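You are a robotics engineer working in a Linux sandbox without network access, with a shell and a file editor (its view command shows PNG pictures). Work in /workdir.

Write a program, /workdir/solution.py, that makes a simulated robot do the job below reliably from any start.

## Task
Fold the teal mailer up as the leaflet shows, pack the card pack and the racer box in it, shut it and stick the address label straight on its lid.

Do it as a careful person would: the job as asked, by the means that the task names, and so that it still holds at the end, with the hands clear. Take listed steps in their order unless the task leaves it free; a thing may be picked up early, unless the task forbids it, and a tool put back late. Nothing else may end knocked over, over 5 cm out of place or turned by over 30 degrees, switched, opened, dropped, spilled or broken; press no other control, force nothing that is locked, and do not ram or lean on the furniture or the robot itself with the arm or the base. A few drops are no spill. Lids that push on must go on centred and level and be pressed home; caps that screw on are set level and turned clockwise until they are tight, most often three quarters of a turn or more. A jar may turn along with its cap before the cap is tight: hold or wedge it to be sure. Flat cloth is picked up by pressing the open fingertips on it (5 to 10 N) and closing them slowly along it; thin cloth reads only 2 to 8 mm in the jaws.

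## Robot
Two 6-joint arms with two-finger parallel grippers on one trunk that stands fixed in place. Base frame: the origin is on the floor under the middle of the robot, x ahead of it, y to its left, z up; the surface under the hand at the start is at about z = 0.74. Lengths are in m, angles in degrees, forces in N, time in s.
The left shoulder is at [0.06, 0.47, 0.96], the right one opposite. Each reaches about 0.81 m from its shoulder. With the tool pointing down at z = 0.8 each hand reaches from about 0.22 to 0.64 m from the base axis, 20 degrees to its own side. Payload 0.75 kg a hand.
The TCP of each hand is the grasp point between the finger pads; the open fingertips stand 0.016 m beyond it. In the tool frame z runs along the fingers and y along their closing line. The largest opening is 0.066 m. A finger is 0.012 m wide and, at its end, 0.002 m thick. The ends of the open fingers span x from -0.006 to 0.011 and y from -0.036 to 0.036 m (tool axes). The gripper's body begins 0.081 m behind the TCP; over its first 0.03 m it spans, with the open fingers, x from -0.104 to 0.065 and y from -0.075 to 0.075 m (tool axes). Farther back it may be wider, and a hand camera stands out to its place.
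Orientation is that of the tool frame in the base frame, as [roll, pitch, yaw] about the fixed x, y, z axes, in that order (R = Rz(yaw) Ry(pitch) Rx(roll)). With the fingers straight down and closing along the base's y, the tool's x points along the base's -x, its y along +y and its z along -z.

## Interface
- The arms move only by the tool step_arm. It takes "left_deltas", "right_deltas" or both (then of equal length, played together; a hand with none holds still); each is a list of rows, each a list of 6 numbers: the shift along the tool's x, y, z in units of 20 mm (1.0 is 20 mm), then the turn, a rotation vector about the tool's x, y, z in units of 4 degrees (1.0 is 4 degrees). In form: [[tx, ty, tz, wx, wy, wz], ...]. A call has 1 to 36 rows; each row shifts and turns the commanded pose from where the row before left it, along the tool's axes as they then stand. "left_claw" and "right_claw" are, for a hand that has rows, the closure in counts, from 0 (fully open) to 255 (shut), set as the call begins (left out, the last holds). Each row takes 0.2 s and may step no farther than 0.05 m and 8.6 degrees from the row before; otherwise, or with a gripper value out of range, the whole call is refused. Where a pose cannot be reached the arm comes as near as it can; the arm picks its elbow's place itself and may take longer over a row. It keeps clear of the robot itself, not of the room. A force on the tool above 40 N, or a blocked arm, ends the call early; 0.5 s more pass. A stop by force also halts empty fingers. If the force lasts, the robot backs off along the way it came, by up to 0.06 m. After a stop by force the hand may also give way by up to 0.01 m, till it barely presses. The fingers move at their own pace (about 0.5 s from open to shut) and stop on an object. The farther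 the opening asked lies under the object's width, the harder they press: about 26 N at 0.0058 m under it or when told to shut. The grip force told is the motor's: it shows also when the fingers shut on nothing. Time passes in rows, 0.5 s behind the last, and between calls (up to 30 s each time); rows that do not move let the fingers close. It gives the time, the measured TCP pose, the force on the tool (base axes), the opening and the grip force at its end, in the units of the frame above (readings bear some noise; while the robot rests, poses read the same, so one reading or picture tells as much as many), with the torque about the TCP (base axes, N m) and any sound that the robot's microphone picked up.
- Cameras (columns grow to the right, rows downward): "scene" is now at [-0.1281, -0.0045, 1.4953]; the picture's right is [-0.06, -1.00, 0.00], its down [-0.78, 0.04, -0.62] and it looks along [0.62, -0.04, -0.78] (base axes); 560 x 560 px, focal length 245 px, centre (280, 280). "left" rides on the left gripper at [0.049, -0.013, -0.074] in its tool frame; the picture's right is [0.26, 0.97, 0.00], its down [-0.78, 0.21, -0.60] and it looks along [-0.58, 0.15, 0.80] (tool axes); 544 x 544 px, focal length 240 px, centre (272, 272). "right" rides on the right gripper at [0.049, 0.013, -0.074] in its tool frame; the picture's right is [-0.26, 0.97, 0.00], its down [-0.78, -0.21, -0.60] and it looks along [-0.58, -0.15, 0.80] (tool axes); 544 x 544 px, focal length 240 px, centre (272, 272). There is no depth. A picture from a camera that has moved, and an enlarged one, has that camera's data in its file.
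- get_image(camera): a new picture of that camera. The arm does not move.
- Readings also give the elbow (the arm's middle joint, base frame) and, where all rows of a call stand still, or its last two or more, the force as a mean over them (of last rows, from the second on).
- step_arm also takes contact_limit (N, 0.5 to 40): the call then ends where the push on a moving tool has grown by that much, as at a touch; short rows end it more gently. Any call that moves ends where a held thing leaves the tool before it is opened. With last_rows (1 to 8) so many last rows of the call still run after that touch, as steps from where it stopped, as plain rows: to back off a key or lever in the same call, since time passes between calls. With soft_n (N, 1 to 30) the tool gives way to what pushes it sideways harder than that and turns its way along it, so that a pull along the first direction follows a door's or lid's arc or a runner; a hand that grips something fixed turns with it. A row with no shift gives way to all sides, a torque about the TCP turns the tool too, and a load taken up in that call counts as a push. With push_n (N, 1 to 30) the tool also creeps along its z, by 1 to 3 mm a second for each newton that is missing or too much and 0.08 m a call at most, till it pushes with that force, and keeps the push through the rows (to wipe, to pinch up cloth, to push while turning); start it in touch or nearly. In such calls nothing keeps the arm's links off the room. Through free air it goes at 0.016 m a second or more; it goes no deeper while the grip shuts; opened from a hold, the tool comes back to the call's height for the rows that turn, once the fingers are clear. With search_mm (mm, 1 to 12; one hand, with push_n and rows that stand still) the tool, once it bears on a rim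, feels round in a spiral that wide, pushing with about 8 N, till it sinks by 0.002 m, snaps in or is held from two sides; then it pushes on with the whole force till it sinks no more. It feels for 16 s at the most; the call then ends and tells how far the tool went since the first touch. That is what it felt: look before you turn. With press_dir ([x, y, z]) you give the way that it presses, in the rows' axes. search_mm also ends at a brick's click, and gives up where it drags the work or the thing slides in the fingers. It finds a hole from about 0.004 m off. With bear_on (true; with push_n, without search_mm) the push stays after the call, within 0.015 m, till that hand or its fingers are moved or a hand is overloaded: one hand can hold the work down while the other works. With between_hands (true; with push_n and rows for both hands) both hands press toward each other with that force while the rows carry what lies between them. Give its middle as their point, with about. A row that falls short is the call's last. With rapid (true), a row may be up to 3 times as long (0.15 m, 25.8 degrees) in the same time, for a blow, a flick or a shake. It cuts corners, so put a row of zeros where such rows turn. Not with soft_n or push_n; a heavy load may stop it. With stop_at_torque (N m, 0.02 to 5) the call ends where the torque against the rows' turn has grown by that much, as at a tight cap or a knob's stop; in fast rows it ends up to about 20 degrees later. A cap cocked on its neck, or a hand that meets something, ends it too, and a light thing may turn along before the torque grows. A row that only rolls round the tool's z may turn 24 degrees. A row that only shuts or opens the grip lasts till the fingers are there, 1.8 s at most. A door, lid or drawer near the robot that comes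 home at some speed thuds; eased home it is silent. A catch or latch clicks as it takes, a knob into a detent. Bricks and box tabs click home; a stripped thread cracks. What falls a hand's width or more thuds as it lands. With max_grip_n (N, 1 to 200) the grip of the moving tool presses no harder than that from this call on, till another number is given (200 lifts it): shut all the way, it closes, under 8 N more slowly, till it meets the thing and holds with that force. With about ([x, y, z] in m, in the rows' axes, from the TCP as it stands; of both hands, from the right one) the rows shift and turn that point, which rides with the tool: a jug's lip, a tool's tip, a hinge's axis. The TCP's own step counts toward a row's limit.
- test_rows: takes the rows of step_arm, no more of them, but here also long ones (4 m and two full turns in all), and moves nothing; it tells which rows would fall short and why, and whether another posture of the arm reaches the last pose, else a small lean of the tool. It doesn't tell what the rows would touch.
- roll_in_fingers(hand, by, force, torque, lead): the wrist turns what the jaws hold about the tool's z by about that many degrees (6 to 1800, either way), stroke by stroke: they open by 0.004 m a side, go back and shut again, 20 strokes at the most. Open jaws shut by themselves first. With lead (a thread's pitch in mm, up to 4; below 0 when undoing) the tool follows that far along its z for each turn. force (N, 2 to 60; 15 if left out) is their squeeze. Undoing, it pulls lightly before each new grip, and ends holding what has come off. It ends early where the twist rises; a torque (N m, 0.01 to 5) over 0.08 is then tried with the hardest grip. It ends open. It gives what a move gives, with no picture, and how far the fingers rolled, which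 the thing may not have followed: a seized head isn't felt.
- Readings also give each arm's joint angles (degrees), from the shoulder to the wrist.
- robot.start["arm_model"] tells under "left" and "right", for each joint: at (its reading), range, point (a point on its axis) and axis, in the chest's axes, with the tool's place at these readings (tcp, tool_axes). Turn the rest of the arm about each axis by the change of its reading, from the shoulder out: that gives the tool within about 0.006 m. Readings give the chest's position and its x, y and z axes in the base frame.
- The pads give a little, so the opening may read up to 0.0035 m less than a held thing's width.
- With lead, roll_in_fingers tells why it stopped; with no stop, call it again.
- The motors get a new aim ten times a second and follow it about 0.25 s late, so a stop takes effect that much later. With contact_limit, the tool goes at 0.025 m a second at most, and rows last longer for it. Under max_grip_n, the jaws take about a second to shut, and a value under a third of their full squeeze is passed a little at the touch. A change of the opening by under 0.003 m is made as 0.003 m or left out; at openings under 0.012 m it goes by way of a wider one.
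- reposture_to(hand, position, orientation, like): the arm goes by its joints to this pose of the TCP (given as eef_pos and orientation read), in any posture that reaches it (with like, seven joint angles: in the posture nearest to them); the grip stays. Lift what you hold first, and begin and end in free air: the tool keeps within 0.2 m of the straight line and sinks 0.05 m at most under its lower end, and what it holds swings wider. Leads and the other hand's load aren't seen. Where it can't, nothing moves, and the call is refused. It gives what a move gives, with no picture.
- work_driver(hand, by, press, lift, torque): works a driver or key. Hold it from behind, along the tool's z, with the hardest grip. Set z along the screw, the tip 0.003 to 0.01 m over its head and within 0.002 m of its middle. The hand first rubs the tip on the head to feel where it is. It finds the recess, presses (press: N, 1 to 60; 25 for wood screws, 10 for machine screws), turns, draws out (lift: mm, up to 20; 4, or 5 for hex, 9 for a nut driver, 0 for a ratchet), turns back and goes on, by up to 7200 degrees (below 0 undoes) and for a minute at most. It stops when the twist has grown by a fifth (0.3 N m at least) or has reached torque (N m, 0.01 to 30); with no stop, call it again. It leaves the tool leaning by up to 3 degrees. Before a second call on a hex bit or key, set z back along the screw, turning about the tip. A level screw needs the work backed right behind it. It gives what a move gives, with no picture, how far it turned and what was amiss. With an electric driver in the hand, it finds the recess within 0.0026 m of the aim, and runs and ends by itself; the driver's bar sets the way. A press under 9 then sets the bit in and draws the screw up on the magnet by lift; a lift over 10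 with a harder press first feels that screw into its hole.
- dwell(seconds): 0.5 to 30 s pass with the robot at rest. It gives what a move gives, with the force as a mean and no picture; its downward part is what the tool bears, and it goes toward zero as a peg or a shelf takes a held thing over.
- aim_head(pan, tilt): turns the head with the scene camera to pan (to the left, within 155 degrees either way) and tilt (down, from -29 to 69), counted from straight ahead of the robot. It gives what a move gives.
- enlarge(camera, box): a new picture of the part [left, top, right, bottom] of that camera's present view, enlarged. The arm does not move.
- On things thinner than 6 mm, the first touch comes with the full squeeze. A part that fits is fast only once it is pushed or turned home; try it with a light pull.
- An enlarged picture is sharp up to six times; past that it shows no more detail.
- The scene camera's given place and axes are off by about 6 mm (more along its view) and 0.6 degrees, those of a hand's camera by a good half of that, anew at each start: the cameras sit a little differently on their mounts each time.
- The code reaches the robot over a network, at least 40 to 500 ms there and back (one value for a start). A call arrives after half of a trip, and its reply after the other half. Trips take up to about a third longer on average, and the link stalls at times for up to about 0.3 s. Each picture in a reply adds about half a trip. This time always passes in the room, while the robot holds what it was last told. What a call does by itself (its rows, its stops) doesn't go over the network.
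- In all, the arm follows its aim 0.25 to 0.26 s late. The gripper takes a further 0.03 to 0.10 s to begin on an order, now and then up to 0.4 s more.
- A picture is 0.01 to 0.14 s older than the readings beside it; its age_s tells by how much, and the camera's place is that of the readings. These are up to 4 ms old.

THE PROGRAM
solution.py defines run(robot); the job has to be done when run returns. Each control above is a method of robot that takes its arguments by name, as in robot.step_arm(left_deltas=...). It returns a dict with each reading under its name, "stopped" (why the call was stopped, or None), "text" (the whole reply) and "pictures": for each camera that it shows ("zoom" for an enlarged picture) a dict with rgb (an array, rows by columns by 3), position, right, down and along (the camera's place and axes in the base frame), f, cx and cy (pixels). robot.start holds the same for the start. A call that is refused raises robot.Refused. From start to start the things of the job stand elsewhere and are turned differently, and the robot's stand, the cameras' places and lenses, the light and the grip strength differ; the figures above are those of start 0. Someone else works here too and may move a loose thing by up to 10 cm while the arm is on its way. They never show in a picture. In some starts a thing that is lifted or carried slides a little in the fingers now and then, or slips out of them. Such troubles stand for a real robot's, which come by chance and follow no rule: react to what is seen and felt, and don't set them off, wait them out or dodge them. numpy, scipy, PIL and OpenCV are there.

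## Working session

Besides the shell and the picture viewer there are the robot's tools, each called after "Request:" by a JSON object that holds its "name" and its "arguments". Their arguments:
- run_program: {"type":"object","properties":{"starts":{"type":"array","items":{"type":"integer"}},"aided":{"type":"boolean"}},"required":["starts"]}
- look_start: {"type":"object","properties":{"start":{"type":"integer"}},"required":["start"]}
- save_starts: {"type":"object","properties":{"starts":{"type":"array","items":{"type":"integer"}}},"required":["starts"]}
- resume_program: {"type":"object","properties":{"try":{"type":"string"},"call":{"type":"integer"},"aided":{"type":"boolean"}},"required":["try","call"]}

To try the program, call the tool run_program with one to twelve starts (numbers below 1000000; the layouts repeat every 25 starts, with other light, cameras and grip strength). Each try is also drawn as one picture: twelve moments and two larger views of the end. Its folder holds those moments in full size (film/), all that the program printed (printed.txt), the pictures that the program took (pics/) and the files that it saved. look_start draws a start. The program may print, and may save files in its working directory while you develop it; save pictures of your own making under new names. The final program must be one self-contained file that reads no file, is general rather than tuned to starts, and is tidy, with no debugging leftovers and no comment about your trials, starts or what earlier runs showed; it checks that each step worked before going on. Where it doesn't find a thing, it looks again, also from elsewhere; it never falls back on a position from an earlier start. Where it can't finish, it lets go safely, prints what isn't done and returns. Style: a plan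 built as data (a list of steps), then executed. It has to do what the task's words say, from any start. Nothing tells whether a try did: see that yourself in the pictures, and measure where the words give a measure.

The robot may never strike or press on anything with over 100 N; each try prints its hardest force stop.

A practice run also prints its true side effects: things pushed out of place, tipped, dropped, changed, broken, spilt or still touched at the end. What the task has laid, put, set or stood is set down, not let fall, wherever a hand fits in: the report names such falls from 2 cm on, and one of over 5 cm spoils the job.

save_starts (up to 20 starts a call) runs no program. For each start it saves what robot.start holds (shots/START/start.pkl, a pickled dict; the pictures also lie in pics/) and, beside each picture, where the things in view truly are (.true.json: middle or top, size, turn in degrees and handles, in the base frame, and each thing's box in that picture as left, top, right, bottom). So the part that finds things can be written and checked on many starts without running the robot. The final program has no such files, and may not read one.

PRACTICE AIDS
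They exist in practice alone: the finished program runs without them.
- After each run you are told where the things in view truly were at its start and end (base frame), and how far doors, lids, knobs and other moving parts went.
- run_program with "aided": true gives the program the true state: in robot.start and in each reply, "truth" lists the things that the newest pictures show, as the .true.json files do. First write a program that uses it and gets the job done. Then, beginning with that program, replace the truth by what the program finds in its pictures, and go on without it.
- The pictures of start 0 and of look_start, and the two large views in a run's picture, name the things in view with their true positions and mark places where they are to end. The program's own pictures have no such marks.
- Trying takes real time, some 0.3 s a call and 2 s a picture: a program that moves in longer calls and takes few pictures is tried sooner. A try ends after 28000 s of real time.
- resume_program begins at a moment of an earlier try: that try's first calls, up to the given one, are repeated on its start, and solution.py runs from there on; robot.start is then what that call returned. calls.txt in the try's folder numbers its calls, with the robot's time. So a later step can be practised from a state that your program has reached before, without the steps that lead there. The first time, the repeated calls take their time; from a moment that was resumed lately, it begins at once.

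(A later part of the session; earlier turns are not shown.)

```bash
cd /workdir/src; sed -n 1,400p s4_job.py
```

```text
# ---------------------------------------------------------------- the job

END = {'back': 1, 'front': -1}
GAZES = ((20, 60), (-20, 60), (0, 55))


def park_pose(hand):
    side = SIDE[hand]
    return pose(attitude(0, 25 * side, 180 * side), (370, 290 * side, TABLE + 220))


def finger(axes, place, outward, width=OPEN):
    """Pose of a hand whose finger on the outward side ends at this place."""
    return pose(axes, place) @ shift(0, -np.sign(axes[:, 1] @ outward) * width / 2, 0)


def on_panel(mailer, panel, point, bearing, rise, camera):
    """Pose of a hand with its fingertips on both sides of a point of a panel.

    Seen on the flat blank, the hand lies towards this bearing and rises from the card by this angle, with its
    camera to the left (1) or the right (-1) of the bearing.
    """
    frame = mailer.frames()[list(PANELS).index(panel)]
    return frame @ pose(turn(EZ, bearing) @ turn(EY, -rise) @ np.column_stack([camera * EY, -camera * EZ, -EX]), point)


def raised(tip, height):
    return shift(z=height) @ tip


def at_level(tip, level):
    return raised(tip, TABLE + level - tip[2, 3])


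def drawn_back(tip, distance):
    return tip @ shift(z=-distance)


def grounded(tip, level, width=0.0):
    """This pose, lifted or lowered till the lowest corner of its fingertips is at this level over the table."""
    low = tip[2, 3] - 5.2 * abs(tip[2, 0]) - (width / 2 + 1) * abs(tip[2, 1])
    return raised(tip, TABLE + level - low)


def through(keys, steps=3):
    """Rows of numbers that lead evenly through the given rows, the first one left out."""
    keys = np.array(keys, float)
    return [a + (b - a) * share for a, b in zip(keys, keys[1:]) for share in np.linspace(0, 1, steps + 1)[1:]]


class Job:
    """What is known of the scene, and the moves that many steps share."""

    def __init__(self, robot):
        self.rig = Rig(robot)
        self.mailer, self.goods, self.label, self.grasp = None, {}, None, None
        self.places, self.obstacles = {}, []
        self.clicks = dict.fromkeys(HANDS, 0)
        self.finished = set()

    def pictures(self, point, span):
        return [self.rig.close_up(point, span), *map(self.rig.picture, HANDS)]

    def elsewhere(self, search):
        """Run a search, and while it finds nothing run it again with the head turned another way."""
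        for pan, tilt in GAZES:
            try:
                return search()
            except Setback:
                self.rig.call('aim_head', pan=pan, tilt=tilt)
                self.rig.picture('scene')
        return search()

    def look(self, folds):
        """See the mailer anew, with the hands parked. folds tells how its creases should have changed."""
        def search():
            pictures, best, most = self.pictures(carry(self.mailer.frame, (20, 0, 60)), 560), None, 0.45
            for far, angles in itertools.product((False, True), (folds, {})):
                guess = self.mailer.changed(angles=angles)
                seen = track(rove(guess, pictures) if far else guess, pictures, folds)
                note('  quality', far, round(quality(seen, pictures), 2))  # dev
                if quality(seen, pictures) > most:
                    best, most = seen, quality(seen, pictures)
                if most > 0.62:
                    break
            self.seen(pictures, best)  # dev
            if best is None:
                raise Setback('the mailer is not in view')
            return best

        self.mailer = self.elsewhere(search)

    def check(self):
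        """Make sure, just before a hand touches it, that the mailer is still in its place."""
        pictures = [self.rig.close_up(carry(self.mailer.frame, (20, 0, 30)), 560)]
        seen = refine(climb(self.mailer, pictures), pictures, [])
        distance, angle = gap(seen.frame, self.mailer.frame)
        note('  check', round(distance, 1), round(angle, 1), round(agreement(seen, pictures)), round(agreement(self.mailer, pictures)))  # dev
        if (distance > 6 or angle > 3) and agreement(seen, pictures) > agreement(self.mailer, pictures):
            raise Moved('the mailer has been moved')

    def glance(self, *creases):
        """Follow the mailer and these creases while the hands are at work on it."""
        self.mailer = refine(self.mailer, [self.rig.close_up(carry(self.mailer.frame, (20, 0, 80)), 500)], creases, (12, 7, 4, 3))
        self.seen([], self.mailer)  # dev

    def find(self, name):
        """Search the board and then the mailer's surroundings for one of the goods."""
        def search():
            last = self.goods[name].middle if name in self.goods else vec(400, self.places['packing'][1] + 380, TABLE)
            for point, span in ((last, 420), (vec(400, 250, TABLE), 900)):
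                try:
                    return find_goods(name, self.pictures(point, span), self.mailer)
                except Setback as setback:
                    failure = setback
            raise failure

        self.goods[name] = self.elsewhere(search)
        self.seen_thing(name, self.goods[name])  # dev
        return self.goods[name]

    def axes(self, lean_x, lean_y, camera):
        """Tool axes given in the mailer's frame."""
        return self.mailer.frame[:3, :3] @ attitude(lean_x, lean_y, camera)

    def approach(self, hand, tip, back, width):
        self.rig.travel({hand: drawn_back(tip, back)}, {hand: width})
        self.check()

    def recover(self):
        """After a setback: ease off, let go of the card, back away and park."""
        for hand in sorted(HANDS, key=lambda hand: self.rig.arm[hand].synced):
            arm = self.rig.arm[hand]
            if self.grasp is None and arm.asked + 1 < arm.width:
                self.rig.grip(hand, min(arm.width + 25, OPEN), max_grip_n=200)
            for way in (drawn_back(raised(arm.tip, 5), 80), raised(arm.tip, 80), shift(30, 30 * SIDE[hand], 80) @ arm.tip):
                try:
                    if gap(arm.tip, park_pose(hand))[0] > 60:
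                        self.rig.move({hand: way}, stride=15)
                    self.park(hand)
                    break
                except Setback as setback:
                    print(setback)

    def park(self, *hands):
        for hand in hands:
            arm = self.rig.arm[hand]
            if arm.flipped or not arm.synced:
                self.rig.move({hand: pose(arm.goal[:3, :3], park_pose(hand)[:3, 3])}, stride=35)
                self.rig.anchor(hand, park_pose(hand))
        self.rig.travel({hand: park_pose(hand) for hand in hands})

    def leave(self, *hands, back=130):
        """Lift the hands off what they touch, draw them back and park them."""
        lifted = {hand: raised(self.rig.arm[hand].goal, 8) for hand in hands}
        self.rig.move({hand: [tip, drawn_back(tip, back), pose(tip[:3, :3], between(drawn_back(tip, back), park_pose(hand), 0.6)[:3, 3])]
                       for hand, tip in lifted.items()})
        self.park(*hands)

    def press(self, hand, tip, newtons, width=0.0):
        """Set the fingertips down from just above and press."""
        self.rig.move({hand: raised(tip, 5)}, free=True, width={hand: width})
        self.rig.settle(hand)
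        self.rig.move({hand: tip}, stride=3, force={hand: -newtons * EZ})

    def hold_down(self, hand, point, axes, width=0.0):
        """Pin the card to the table at this point of the mailer's frame."""
        tip = grounded(pose(axes, carry(self.mailer.frame, (*point, 0))), CARD, width)
        self.approach(hand, tip, 130, width)
        self.rig.move({hand: drawn_back(tip, 30)}, free=True)
        self.press(hand, tip, 10, width)

    def pry(self, hand, creases, panel, point, outward, camera, tops, lean=0.0, above=60):
        """Raise a flap that lies on the table: press a finger against its edge and lift, a little more each time.

        The flap springs back to a little above the table, so the next bite gets under it. The hand ends there.
        """
        rig, flat = self.rig, self.mailer.changed(angles=dict.fromkeys(creases, 0))
        way = flat.frame[:3, :3] @ outward
        axes = self.axes(*(6 * outward[:2] + (lean, 0)), camera)

        def at(angle, beyond=0.0):
            spot = flat.changed(angles=dict.fromkeys(creases, angle / len(creases))).spot(panel, point + beyond * outward)
            return raised(finger(axes, spot, way), -0.5 + 5.2 * abs(axes[2, 0]))

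        rig.travel({hand: raised(at(0, 5), above)}, {hand: OPEN})
        rig.move({hand: raised(at(0, 5), 6)}, free=True)
        rig.settle(hand)
        rig.move({hand: at(0, 5)}, stride=4, force={hand: -2.5 * EZ})
        for top in tops:
            rig.move({hand: at(0)}, stride=3, force={hand: -5 * way - 2.5 * EZ}, rest=2)
            rig.move({hand: [at(top * share) for share in (0.33, 0.67, 1)]}, stride=6, force={hand: -5 * way})
            self.say(hand, panel, way)  # dev
            rig.move({hand: [at(0.8 * top, 7), at(0.4 * top, 7), raised(at(0, 5), 3), at(0, 5)]}, stride=10)
            self.say(hand, panel, way)  # dev

    def sweep(self, hand, panel, creases, keys, outward, width=OPEN, back=0, **options):
        """Lead a fingertip along with a folding panel, coming from this far back.

        Each key holds the angles of the creases, the fingertip's place on the flat blank and the hand's attitude.
        """
        way = []
        for key in through(keys[:1] + keys)[2:]:
            spot = self.mailer.changed(angles=dict(zip(creases, key))).spot(panel, key[-6:-3])
            way.append(finger(self.axes(*key[-3:]), spot, self.mailer.frame[:3, :3] @ outward, width))
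        if back:
            self.rig.travel({hand: drawn_back(way[0], back)}, {hand: width})
        self.rig.move({hand: way}, width={hand: width}, **{'stride': 12} | options)
        self.say(hand, panel, self.mailer.frame[:3, :3] @ outward)  # dev


# ---------------------------------------------------------------- moving the mailer about

EDGES = [(f'{hand} {panel}', vec(x, y * side, 0), vec(out_x, out_y * side, 0)) for hand, side in SIDE.items()
         for panel, x, y, out_x, out_y in (('inner wall', 52, 205, 1, 0), ('inner wall', -52, 205, -1, 0),
                                           ('wing', 190, 138.2, 0, 1), ('front ear', -85, 142.5, 0, 1))]
SHARES = np.linspace(0, 1, 7)


def drags(start, target):
    """Ways to slide the mailer straight with the fingertips pressed on its floor, which hardly lets it turn."""
    detours = [(target - start.place) * part for part in (1, 0.5)]
    if abs(target[2] - start.place[2]) > 12:
        detours += [vec(x, y, 0) for x in (-40, 0, 40) for y in (-45, 45, 80)]
    for hand, detour in itertools.product(HANDS, detours):
        grip = pose(attitude(0, 0, 180), (30, 0, CARD))
        if start.angles['back wall'] > 30:
            lean = np.interp(start.angles['back wall'], (65, 88), (-10, -28))
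            grip = pose(attitude(lean, 0, 180), (-22, 15 * SIDE[hand], CARD + 5.2 * sin(-lean)))
        stages = [start.changed(share * detour * (1, 1, 0)) for share in SHARES]
        yield hand, stages, [mailer.frame @ grip for mailer in stages], OPEN, 6


def pushes(start, target, obstacles):
    """Ways to turn the mailer with a fingertip against one of its edges. The tip trails, or it would dig into the table."""
    angle = np.clip(target[2] - start.place[2], -25, 25)
    middle, spread = (45 * EX, 140) if start.angles['back wall'] < 30 else (15 * EX, 115)
    for (panel, point, outward), hand in itertools.product(EDGES, HANDS):
        lever = np.cross(outward, point - middle)[2]
        if lever * angle <= 0 or start.spot(panel, point)[2] > TABLE + 6:
            continue
        pivot = middle + np.cross(outward, EZ) * spread ** 2 / lever
        frames = [start.frame @ about(pivot, EZ, share * angle) for share in SHARES]
        spots = [carry(start.frame, point + 12 * outward)] + [carry(frame, point + 4 * outward) for frame in frames]
        trailing = 12 * unit(spots[-1] - spots[0])
        axes = attitude(max(trailing[0], 15 * (min(spot[0] for spot in spots) < 275)), trailing[1], 180)
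        if all(235 < spot[0] < 600 and cv2.pointPolygonTest(outline, spot[:2], True) < -margin
               for spot in spots for outline, margin in obstacles):
            yield (hand, [Mailer(*frame[:2, 3], yaw_of(frame), start.angles) for frame in frames],
                   [grounded(pose(axes, spot), 0) for spot in spots], 0, 1.5)


def best_shove(job, target):
    """The drag or push within reach that brings the mailer nearest to a place without running it into something."""
    def cost(shove, then_push=True):
        hand, stages, way, width = shove[:4]
        miss = stages[-1].place - target
        left = norm(miss[:2]) + 8 * max(abs(miss[2]) - 1.5, 0)
        if width and then_push and abs(miss[2]) > 12:
            left = min([left, *(130 + cost(push, False) for push in pushes(stages[-1], target, job.obstacles))])
        overlap = max(sum(cv2.intersectConvexConvex(outline_of(corners), outline)[0] for corners in mailer.footprint()
                          for outline, _ in job.obstacles) for mailer in stages[2::2])
        return left + overlap / 4 - SIDE[hand] * way[0][1, 3] / 1000 + 100 * (gap(way[0], way[-1])[0] < 6)

    for shove in sorted([*drags(job.mailer, target), *pushes(job.mailer, target, job.obstacles)], key=cost):
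        hand, _, way = shove[:3]
        if job.rig.arm[hand].reaches(drawn_back(way[0], 110), *way, shift(15, -15 * SIDE[hand]) @ way[-1]):
            return shove
    raise Setback('the mailer is out of reach')


def slide(job, target):
    """Take the mailer towards a place: by shoves while its front wall lies flat, then by a wall."""
    rig = job.rig
    if job.mailer.angles['front wall'] > 60:
        hand = 'left' if job.mailer.place[1] + target[1] > -20 else 'right'
        hold_box(job, hand, target, packed=job.mailer.angles['tuck flap'] > 30)
        return let_go(job, hand)
    hand, stages, way, width, newtons = best_shove(job, target)
    note('  shove', hand, width, way[0][:3, 3].round(), stages[-1].place.round())  # dev
    job.approach(hand, way[0], 110, width)
    job.press(hand, way[0], newtons, width)
    job.mailer = stages[-1]
    rig.move({hand: way[1:]}, stride=8, force={hand: -newtons * EZ})
    behind = np.clip((way[-1] - rig.arm[hand].tip)[:2, 3], -15, 15)
    rig.move({hand: shift(*behind) @ way[-1]}, stride=4, force={hand: -newtons * EZ})
    note('  behind', behind, (way[-1] - rig.arm[hand].tip)[:3, 3])  # dev
    rig.move({hand: way[-1] if width else between(way[-1], way[-2], 8 / max(gap(way[-1], way[-2])[0], 0.1))})
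    job.leave(hand, back=110)


# ---------------------------------------------------------------- folding

def raise_handle(job, end):
    """Stand the left ear of a wall up, to serve as a handle."""
    ear, x = f'left {end} ear', 92 * END[end]
    if end == 'back':
        job.hold_down('right', (-15, 30), job.axes(0, -30, -90))
    else:
        job.hold_down('right', (-25, -22), job.axes(-13, -28, 95))
    job.pry('left', [ear], ear, vec(x, 142.5, 0), EY, 180, (22, 40))
    job.sweep('left', ear, [ear], [(angle, x, reach, under, 0, lean, 180) for angle, reach, under, lean in (
        (0, 138, 1, 6), (20, 136, -12, 6), (40, 136, -8, 10), (70, 134, -1, 20), (112, 134, -1, 18))], EY, rest=2)
    job.sweep('left', ear, [ear], [(90, x, 138, -1, 0, 22, 180), (60, x, 160, -8, 0, 25, 180)], EY, stride=18)
    job.leave('left', 'right', back=100)


def crease_wall(job, end, angle, seconds):
    """Pinch the left ear of a wall and fold the wall well over by it. The ear is bent so that the hand clears the table."""
    rig, wall, ear, way = job.rig, f'{end} wall', f'left {end} ear', END[end]

    def bent(angle):
        bend = np.interp(angle, (0, 20, 35, 45, 60, 75, 110, 130, 145, 165), (45, 40, 29, 22, 11, 0, -3, -14, -30, -48))
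        return job.mailer.changed(angles={wall: angle, ear: bend})

    def grip(angle, back=0.0):
        point = (way * (102 + back * (0.3 + 0.5 * sin(angle))), 109 + back, CARD / 2)
        return on_panel(bent(angle), ear, point, 90 - 18 * way, 0, way)

    def thumb(angle):
        return pose(job.axes(8 if end == 'back' else -34, -10, -180), bent(angle).spot(wall, (way * 112, -25, -2)))

    now, after = job.mailer.angles[wall], np.clip(angle - 65, 60, 100)
    aside = shift(*(job.mailer.spot(ear, (way * 102, 125, 0)) - bent(now).spot(ear, (way * 102, 125, 0))))
    rig.anchor('left', grip(now, 120), True)
    job.check()
    rig.move({'left': aside @ grip(now, 50)}, width={'left': 44}, free=True)
    rig.move({'left': aside @ grip(now)}, stride=15, free=True)
    job.say('left', ear, EZ)  # dev
    rig.move({'left': grip(now)}, width={'left': 0}, rest=4)
    rig.move({'left': [grip(between) for between in np.linspace(now, min(angle, 135), 16)[1:]]}, stride=10)
    if angle > 135:
        rig.travel({'right': drawn_back(thumb(135), 90)}, {'right': 0})
        rig.move({'right': thumb(128)}, free=True)
        down = np.linspace(135, angle, 6)
        rig.move({'left': list(map(grip, down)), 'right': list(map(thumb, down))}, stride=6, force={'right': -5 * EZ})
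        for newtons in range(7, 20, 2):
            note('thumb', newtons, (rig.arm['right'].tip - thumb(angle))[:3, 3], )  # dev
            if (rig.arm['right'].tip - thumb(angle))[2, 3] < 1:
                break
            rig.move({'right': thumb(angle)}, force={'right': -newtons * EZ})
    rig.call('dwell', seconds=seconds)
    job.say('right', wall, EZ)  # dev
    if angle > 135:
        rig.move({'left': list(map(grip, down[::-1])), 'right': list(map(thumb, down[::-1]))}, stride=10)
        job.leave('right', back=90)
    rig.move({'left': [grip(between) for between in np.linspace(min(angle, 135), after, 6)[1:]]}, stride=15)
    rig.grip('left', 40)
    rig.move({'left': [grip(after, 50), raised(grip(after, 100), 60)]})
    job.park('left')


def box_grip(mailer, hand, packed=False):
    """Pose of a hand that pinches the front wall: or a side wall of the packed box, clear of the lid's flaps."""
    side = SIDE[hand]
    if packed:
        return mailer.frame @ pose(attitude(-29, 0, 0), (-22, 89.8 * side, 50))
    return mailer.frame @ pose(attitude(0, 22 * side, -90 * side), (-56.5, 48 * side, 39))


def hold_box(job, hand, place=None, packed=False):
    """Pinch the front wall, slide the box to this place, and press it on the table."""
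    rig, tip = job.rig, box_grip(job.mailer, hand, packed)
    job.approach(hand, tip, 90, 40)
    rig.move({hand: tip}, stride=15, free=True)
    rig.settle(hand)
    rig.grip(hand, 0)
    if place is not None:
        way = [job.mailer.changed(share * (place - job.mailer.place)) for share in np.linspace(0, 1, 6)]
        rig.move({hand: [raised(box_grip(mailer, hand, packed), 2) for mailer in way]}, stride=12, free=True)
        rig.settle(hand)
        job.mailer = way[-1]
    rig.move({hand: box_grip(job.mailer, hand, packed)}, force={hand: -12 * EZ * (place is None)})


def let_go(job, hand):
    job.rig.move({hand: job.rig.arm[hand].goal})
    job.rig.grip(hand, 40)
    job.leave(hand, back=80)


def push_flap(job, hand, flap, point, leans, camera, top, rest):
    """Fold an upright flap over with the closed fingers on this point of it. The hand leans as given at 0 and 150 degrees."""
    side, now = SIDE[hand], job.mailer.angles[flap]

    def key(angle, under=4.0):
        lean = [np.interp(angle, (0, 150), row) for row in np.transpose(leans)]
        return angle, point[0], point[1] * side, -under, lean[0], lean[1] * side, camera * side

    job.sweep(hand, flap, [flap], [key(now, 18), *map(key, np.linspace(now, top, 6))], EY, 0, back=70, rest=rest)
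    job.sweep(hand, flap, [flap], [key(top), key(100), key(85, 10)], EY, 0, stride=18)
    job.rig.move({hand: drawn_back(job.rig.arm[hand].goal, 80)}, free=True)
    job.mailer = job.mailer.changed(angles={flap: 90})


def fold_ears(job, hand):
    """Push the ears on one side in. The push is low, so that it hardly tilts the walls."""
    hold_box(job, OTHER[hand])
```

```bash
cd /workdir/src; sed -n 400,760p s4_job.py
```

```text
    hold_box(job, OTHER[hand])
    for end, leans, camera in (('front', ((-6, 38), (5, 46)), 205), ('back', ((8, 49), (-24, 55)), 190)):
        if job.mailer.angles[f'{hand} {end} ear'] < 76:
            push_flap(job, hand, f'{hand} {end} ear', (73 * END[end], 132), leans, camera, 153, 10)
    job.park(hand)
    let_go(job, OTHER[hand])


def right_back_wall(job, hand):
    """Tip the back wall inwards by a wing till it is all but upright. Any farther, and the side flap would catch the wing."""
    rig, side = job.rig, SIDE[hand]
    job.glance('back wall')
    if job.mailer.angles['back wall'] > 86.5:
        return
    axes = job.axes(10, 45 * side, 180 * side)
    behind = pose(axes, job.mailer.spot(f'{hand} wing', (190, 112 * side, -18)))
    rig.travel({hand: drawn_back(behind, 70)}, {hand: 0})
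    for x in (64, 59, 54, 47):
        rig.move({hand: [behind, pose(axes, carry(job.mailer.frame, (x, 112 * side, 135)))]}, stride=8, rest=3)
        rig.move({hand: behind}, stride=12)
        job.mailer.angles['back wall'] = max(job.mailer.angles['back wall'], 86)
        job.glance('back wall')
        if job.mailer.angles['back wall'] > 86.5:
            break
    rig.move({hand: drawn_back(behind, 70)})


def side_attitude(lean, side):
    """Leans and camera bearing of a hand at a side wall. The steeper it stands, the more it leans away from the lid."""
    return np.interp(lean, (0, 15, 28, 38, 47), (-33, -30, -18, -5, 0)), side * lean, 180 * side


def push_side(job, hand, width, *keys, **options):
    """Each key: three crease angles, the inner fingertip's reach along and gap to the inner wall, the hand's lean."""
    side, creases = SIDE[hand], [f'{hand} {part}' for part in SIDE_PARTS]
    keys = [(*angles, 4, side * (165 + reach), -under, *side_attitude(lean, side)) for *angles, reach, under, lean in keys]
    job.sweep(hand, creases[2], creases, keys, -side * EY, width, **options)


def beside(job, hand, y, z, lean):
    return pose(job.axes(*side_attitude(lean, SIDE[hand])), carry(job.mailer.frame, (4, y * SIDE[hand], z)))


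def lift_side(job, hand):
    """Tilt the box till the side flap is clear of the table, get under the flap and lift it."""
    rig, holder = job.rig, OTHER[hand]
    level = box_grip(job.mailer, holder)
    rig.move({holder: raised(about(level[:3, 3], job.mailer.frame[:3, 0], 7 * SIDE[hand]) @ level, 16)}, stride=8, free=True)
    rig.move({hand: [beside(job, hand, 243, 22, 41), beside(job, hand, 216, 20, 41)]}, stride=15, free=True)
    job.say(hand, 'floor', EZ)  # dev
    rig.move({hand: beside(job, hand, 203, 42, 50), holder: level}, stride=6)
    rig.move({holder: level}, force={holder: -12 * EZ})
    job.say(hand, 'floor', EZ)  # dev


def roll_side(job, hand):
    """Push the lifted side flap up, and then over the ears with the inner finger."""
    rig, inward = job.rig, -SIDE[hand] * job.mailer.frame[:3, 1]
    push_side(job, hand, 0, (12, 18, 8, 47, 3, 50), (30, 20, 12, 45, 3, 52), (60, 22, 16, 44, 3, 50))
    rig.move({hand: shift(*(-OPEN / 2 * cos(50) * inward - OPEN / 2 * sin(50) * EZ)) @ rig.arm[hand].goal})
    rig.grip(hand, OPEN)
    push_side(job, hand, OPEN, (60, 22, 16, 44, 3, 50), (86, 22, 16, 44, 1, 42), (86, 42, 24, 44, 0, 32),
              (86, 62, 34, 44, 0, 24), stride=7)


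def catch_side(job, hand):
    """Stand up a side flap that has sprung open. It is pushed by its outer wall, as its other creases are weak by now."""
    side, wall = SIDE[hand], f'{hand} outer wall'
    now = job.mailer.angles[wall]

    def push(width, *keys):
        keys = [(angle, 4, reach * side, -under, *side_attitude(lean, side)) for angle, reach, under, lean in keys]
        job.sweep(hand, wall, [wall], keys, side * EY, width, stride=8, back=70)

    if now < 28:
        push(0, (10, 175, 7, 40), (15, 144, 7, 40), (50, 144, 2, 48), (88, 144, 2, 48), (40, 144, 2, 48))
        job.rig.move({hand: drawn_back(job.rig.arm[hand].goal, 60)})
    now = np.clip(now, 48, 80) - 8
    push(OPEN, (now, 142, 2, np.interp(now, (40, 88), (56, 35))), (88, 142, 2, 35))


def astride(job, hand, width, level, lean=0):
    """Pose of a hand over a side wall, with its outer finger against the wall."""
    return beside(job, hand, 94.7 - width / 2, level, lean)


def squeeze_side(job, hand):
    """Close hard on the doubled wall, which takes its tabs over the floor, then draw them into their slots with a light grip."""
    job.mailer = job.mailer.changed(angles=dict(zip((f'{hand} {part}' for part in SIDE_PARTS), (88, 70, 20))))
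    job.glance()
    rig, inward = job.rig, -SIDE[hand] * job.mailer.frame[:3, 1]
    push_side(job, hand, 56, (86, 62, 34, 44, 0, 24), (88, 76, 46, 44, 0, 17), stride=6)
    push_side(job, hand, 44, (88, 76, 46, 44, 0, 17), (90, 82, 58, 44, 0, 11), stride=6)
    for width, lean in ((30, 8), (18, 4), (12, 3)):
        rig.move({hand: astride(job, hand, width, 16, lean)}, stride=4, width={hand: width}, force={hand: inward - 3 * EZ}, rest=3)
        job.say(hand, 'floor', SIDE[hand] * EY)  # dev
    rig.grip(hand, 0)
    job.say(hand, 'floor', SIDE[hand] * EY)  # dev
    rig.move({hand: astride(job, hand, 10, 22)}, width={hand: 0}, rest=3, max_grip_n=7)
    job.say(hand, 'floor', SIDE[hand] * EY)  # dev
    rig.move({hand: astride(job, hand, 10, 16)}, stride=3, force={hand: -10 * EZ}, rest=3)
    job.say(hand, 'floor', SIDE[hand] * EY)  # dev
    rig.move({hand: astride(job, hand, 20, 20)}, width={hand: 26}, max_grip_n=200)
    job.say(hand, 'floor', SIDE[hand] * EY)  # dev
    rig.move({hand: [astride(job, hand, 50, 32, 10), astride(job, hand, 44, 52, 26), astride(job, hand, 10, 75, 42)]},
             width={hand: OPEN}, stride=8)
    job.leave(hand, back=80)


def wall_top(job, hand, lean=36):
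    """Pose of the closed fingers on top of a side wall, leaning out of the lid's way."""
    side = SIDE[hand]
    return pose(job.axes(-14, lean * side, 180 * side), carry(job.mailer.frame, (0, 89 * side, 69.5)))


def fold_side(job, hand):
    rig, outer = job.rig, job.mailer.angles[f'{hand} outer wall']
    before = rig.clicks - job.clicks[hand] * (outer > 82)
    job.clicks[hand] = 0
    hold_box(job, OTHER[hand])
    right_back_wall(job, hand)
    if outer < 20 and sum(job.mailer.angles[f'{hand} {part}'] for part in SIDE_PARTS) < 60:
        rig.travel({hand: beside(job, hand, 250, 110, 42)}, {hand: 0})
        lift_side(job, hand)
        roll_side(job, hand)
    else:
        catch_side(job, hand)
    squeeze_side(job, hand)
    let_go(job, OTHER[hand])
    job.clicks[hand] = rig.clicks - before


def press_side(job, hand):
    tip = wall_top(job, hand)
    job.approach(hand, tip, 60, 0)
    job.press(hand, tip, 6)
    job.rig.move({hand: tip}, force={hand: -14 * EZ}, rest=3)
    job.say(hand, 'floor', EZ)  # dev
    job.leave(hand, back=60)
    job.finished.add(f'{hand} side')


# ---------------------------------------------------------------- packing and shutting

BERTHS = {'card pack': -24, 'racer box': 34}


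def goods_grip(thing):
    """Pose, in a thing's own frame, of a hand that holds it by its long sides."""
    return pose(attitude(-9, 0, 0), (0, 0, thing.size[2] - 11))


def pick_up(job, name, home):
    """Take one of the goods with the left hand, the way round that is nearer to how it will be set down."""
    rig, arm, thing = job.rig, job.rig.arm['left'], job.find(name)
    hold = goods_grip(thing)
    frames = [frame for frame in (thing.frame, thing.frame @ pose(turn(EZ, 180)))
              if arm.reaches(at_level(frame @ hold, 130), frame @ hold)] or [thing.frame]
    thing.frame = min(frames, key=lambda frame: np.abs(arm.joints_for(frame @ hold) - arm.joints_for(home @ hold)).max())
    opening = min(thing.size[1] + (12 if job.mailer.holds(thing.middle) else 30), OPEN)
    rig.travel({'left': at_level(thing.frame @ hold, 130)}, {'left': opening})
    for height in (70, 30):
        rig.move({'left': raised(thing.frame @ hold, height)}, free=True)
        rig.settle('left')
        seen, match = fit_block(thing, [Stencil(rig.picture('left'), name, job.mailer)], ON_THE_FLAT, 2)
        job.seen_thing(name, seen, match, gap(seen.frame, thing.frame))  # dev
        if match < 0.3 or gap(seen.frame, thing.frame)[0] > 15:
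            raise Moved(f'the {name} has been moved')
        thing = seen
    rig.move({'left': [raised(thing.frame @ hold, 20), thing.frame @ hold]}, stride=8, free=True)
    rig.grip('left', 0, rest=7, max_grip_n=12)
    job.say('left', 'floor', EZ)  # dev
    if abs(arm.width - thing.size[1]) > 7:
        raise Setback(f'the {name} is not in the fingers')
    return thing


def set_down(job, tip, width):
    rig = job.rig
    rig.move({'left': raised(tip, 5)}, stride=12, carrying=True, free=True)
    rig.settle('left')
    rig.move({'left': tip}, stride=3, force={'left': -2 * EZ}, rest=2)
    job.say('left', 'floor', EZ)  # dev
    rig.grip('left', width + 6, max_grip_n=200)
    rig.move({'left': [raised(tip, 30), at_level(tip, 130)]}, stride=15, free=True)


def pack(job, name):
    """Carry a thing low to the box, over its side wall, and set it down lengthwise towards the lid."""
    rig, arm = job.rig, job.rig.arm['left']
    home = job.mailer.frame @ shift(3, BERTHS[name], CARD)
    thing = pick_up(job, name, home)
    hold = goods_grip(thing)
    taken, gate = thing.frame @ hold, job.mailer.frame @ shift(-10, 200, 40) @ hold
    try:
        rig.move({'left': raised(taken, 30)}, stride=12, carrying=True, free=True)
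        if not job.mailer.holds(thing.middle):
            rig.travel({'left': gate}, stride=25, carrying=True)
            rig.move({'left': [shift(*-50 * home[:3, 1]) @ at_level(gate, 95), at_level(shift(*-13 * home[:3, 0]) @ home @ hold, 95)]},
                     carrying=True, free=True)
        job.check()
        held, match = fit_block(Block(arm.tip @ inv(hold), thing.size), [Stencil(rig.picture('left'), name)], np.eye(6)[[0, 2, 4]], 3)
        job.seen_thing(name, held, match, carry(inv(arm.tip @ inv(hold)), held.frame[:3, 3]), gap(held.frame, arm.tip @ inv(hold)))  # dev
        hold = inv(held.frame) @ arm.tip
        rig.move({'left': raised(home @ hold, arm.tip[2, 3] - (home @ hold)[2, 3])}, stride=10, carrying=True, free=True)
        set_down(job, home @ hold, thing.size[1])
    except Setback:
        if abs(arm.width - thing.size[1]) < 7 and arm.asked < 1:
            rig.move({'left': at_level(arm.tip, 100)}, stride=12)
            rig.travel({'left': at_level(taken, 100)})
            set_down(job, taken, thing.size[1])
        raise
    job.goods[name] = Block(home, thing.size)
    rig.move({'left': at_level(gate, 150)}, free=True)
    job.park('left')


def is_packed(job, attempts, name):
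    """Whether a thing lies on the floor of the box in its own half, clear of where the lid's flaps go in."""
    if name not in job.goods:
        return False
    x, y, z = carry(inv(job.mailer.frame), job.find(name).corners()).T
    return z.min() < 8 and np.abs(x).max() < 60 and np.abs(y).max() < 76 and abs(y.mean() - BERTHS[name]) < 8 + 3 * attempts


def crease_tuck(job, angle, seconds):
    """Pinch the tuck flap from the side and fold it well over."""
    rig, now = job.rig, job.mailer.angles['tuck flap']

    def grip(angle):
        return on_panel(job.mailer.changed(angles={'tuck flap': angle}), 'tuck flap', (267, 58, CARD / 2), 70, 0, -1)

    hold_box(job, 'right', packed=True)
    rig.travel({'left': drawn_back(grip(now), 90)}, {'left': 44})
    rig.move({'left': grip(now)}, stride=15, free=True)
    rig.grip('left', 0)
    rig.move({'left': list(map(grip, np.linspace(now, angle, 16)[1:]))}, stride=10)
    rig.call('dwell', seconds=seconds)
    job.say('left', 'tuck flap', EZ)  # dev
    rig.move({'left': list(map(grip, np.linspace(angle, angle - 55, 7)[1:]))}, stride=15)
    rig.grip('left', 30)
    job.leave('left', back=90)
    let_go(job, 'right')


def start_wing(job, hand):
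    """Pinch a wing and turn it forwards. A mere push would only shut the lid."""
    rig, side, wing = job.rig, SIDE[hand], f'{hand} wing'
    now = job.mailer.angles[wing]

    def grip(angle):
        tip = on_panel(job.mailer.changed(angles={wing: angle}), wing, (178, 125 * side, CARD / 2), 35 * side, 0, side)
        return about(tip[:3, 3], EZ, -0.12 * angle * side) @ tip

    rig.travel({hand: drawn_back(grip(now), 80)}, {hand: 44})
    rig.move({hand: grip(now)}, stride=15, free=True)
    rig.grip(hand, 0)
    rig.move({hand: list(map(grip, np.linspace(now, 95, 12)[1:]))}, stride=10, rest=8)
    job.say(hand, wing, EZ)  # dev
    rig.move({hand: list(map(grip, np.linspace(95, 45, 6)[1:]))}, stride=15)
    rig.grip(hand, 36)
    rig.move({hand: drawn_back(grip(45), 70)}, free=True)
    job.say(hand, wing, EZ)  # dev
    job.mailer = job.mailer.changed(angles={wing: 45})


def crease_wing(job, hand, opening):
    """Wipe a wing over with one finger while the other passes behind the lid, and squeeze the two together."""
    rig, side, wing = job.rig, SIDE[hand], f'{hand} wing'
    axes, ahead, now = job.axes(0, 68 * side, 90 * side), -job.mailer.frame[:3, 0], job.mailer.angles[wing]

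    def wiping(angle, under=1.0):
        return finger(axes, job.mailer.changed(angles={wing: angle}).spot(wing, (174, 124 * side, -under)), ahead)

    def around(level):
        return pose(axes, job.mailer.spot('lid', (174, 30 * side, level)))

    rig.travel({hand: drawn_back(wiping(now, 16), 60)}, {hand: OPEN})
    rig.move({hand: wiping(now, 16)}, stride=15, free=True)
    rig.move({hand: [*map(wiping, np.linspace(now, 130, 7)), around(6)]}, stride=8,
             force={hand: -4 * side * job.mailer.frame[:3, 1]})
    rig.move({hand: around(opening / 2)}, width={hand: opening}, rest=15)
    job.say(hand, wing, ahead)  # dev
    for width in (40, 54, OPEN):
        rig.move({hand: around(width / 2 + 2)}, width={hand: width}, stride=6)
    rig.move({hand: drawn_back(around(OPEN / 2 + 2), 120)}, stride=15, free=True)
    job.say(hand, wing, ahead)  # dev
    job.mailer = job.mailer.changed(angles={wing: 92})


def fold_wing(job, hand):
    hold_box(job, OTHER[hand], packed=True)
    if job.mailer.angles[f'{hand} wing'] < 40:
        start_wing(job, hand)
    crease_wing(job, hand, 25)
    job.park(hand)
    let_go(job, OTHER[hand])


def shut_lid(job):
    """With one finger on the lid and one on the tuck flap, lead the flap in behind the front wall. Then press the lid home."""
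    rig = job.rig

    def axes(lean):
        return job.mailer.frame[:3, :3] @ turn(EY, lean) @ attitude(0, 17, 90)

    def astride(angle):
        folded, slant = job.mailer.changed(angles={'lid': angle, 'tuck flap': 113}), np.interp(angle, (0, 68), (8, 42))
        reach = 38 * cos(slant) / sin(113)
        front = folded.spot('tuck flap', (231.4 + reach, 25, 0))
        rear = folded.spot('lid', (231.4 - 38 * sin(slant) + reach * cos(113), 25, 0))
        return pose(axes(slant - angle), (front + rear) / 2)

    def behind(angle, lean, width):
        spot = job.mailer.changed(angles={'lid': angle}).spot('lid', (196, 25, 0))
        return finger(axes(lean), spot, job.mailer.frame[:3, 0], width)

    def on_tuck(angle, above=0.0):
        spot = job.mailer.changed(angles={'tuck flap': angle}).spot('tuck flap', (273.5, 25, -above))
        return finger(axes(8 - lid), spot, -job.mailer.frame[:3, 0], 54)

    lid, tuck = job.mailer.angles['lid'], job.mailer.angles['tuck flap']
    rig.travel({'right': drawn_back(wall_top(job, 'right'), 60), 'left': raised(on_tuck(tuck), 40)}, {'right': 0, 'left': 54})
    job.check()
    job.press('right', wall_top(job, 'right'), 10)
    rig.move({'left': raised(on_tuck(tuck), 5)}, free=True)
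    rig.settle('left')
    rig.move({'left': list(map(on_tuck, np.linspace(tuck, 110, 7)))}, stride=6, force={'left': -6 * EZ}, rest=2)
    rig.insist('left', -6 * EZ, 18)
    job.say('left', 'floor', EZ)  # dev
    rig.move({'left': astride(lid)}, width={'left': 41}, force={'left': -6 * EZ}, rest=3)
    job.say('left', 'floor', EZ)  # dev
    rig.move({'left': list(map(astride, np.linspace(lid, 50, 10)[1:]))}, stride=7, force={'left': -4 * EZ}, rest=2)
    push = rig.insist('left', -4 * EZ, 14)
    job.say('left', 'floor', EZ)  # dev
    rig.move({'left': list(map(astride, np.linspace(50, 68, 5)[1:]))}, stride=5, force={'left': push}, rest=2)
    rig.insist('left', push, 14)
    job.say('left', 'floor', EZ)  # dev
    rig.move({'left': behind(69, -12, 44)}, width={'left': 47}, stride=5, force={'left': -6 * EZ})
    job.say('left', 'floor', EZ)  # dev
    rig.move({'left': [behind(angle, 8, 47) for angle in (72, 78, 84, 90)]}, stride=5, force={'left': -8 * EZ})
    job.say('left', 'floor', EZ)  # dev
    rig.move({'left': behind(90, 8, 47)}, force={'left': -12 * EZ})
    rig.call('dwell', seconds=20)
    job.say('left', 'floor', EZ)  # dev
    rig.move({'left': behind(90, 8, 47)})
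    rig.move({'left': behind(78, 8, 47)}, stride=2)
    job.say('left', 'floor', EZ)  # dev
    job.leave('left', 'right', back=80)
```

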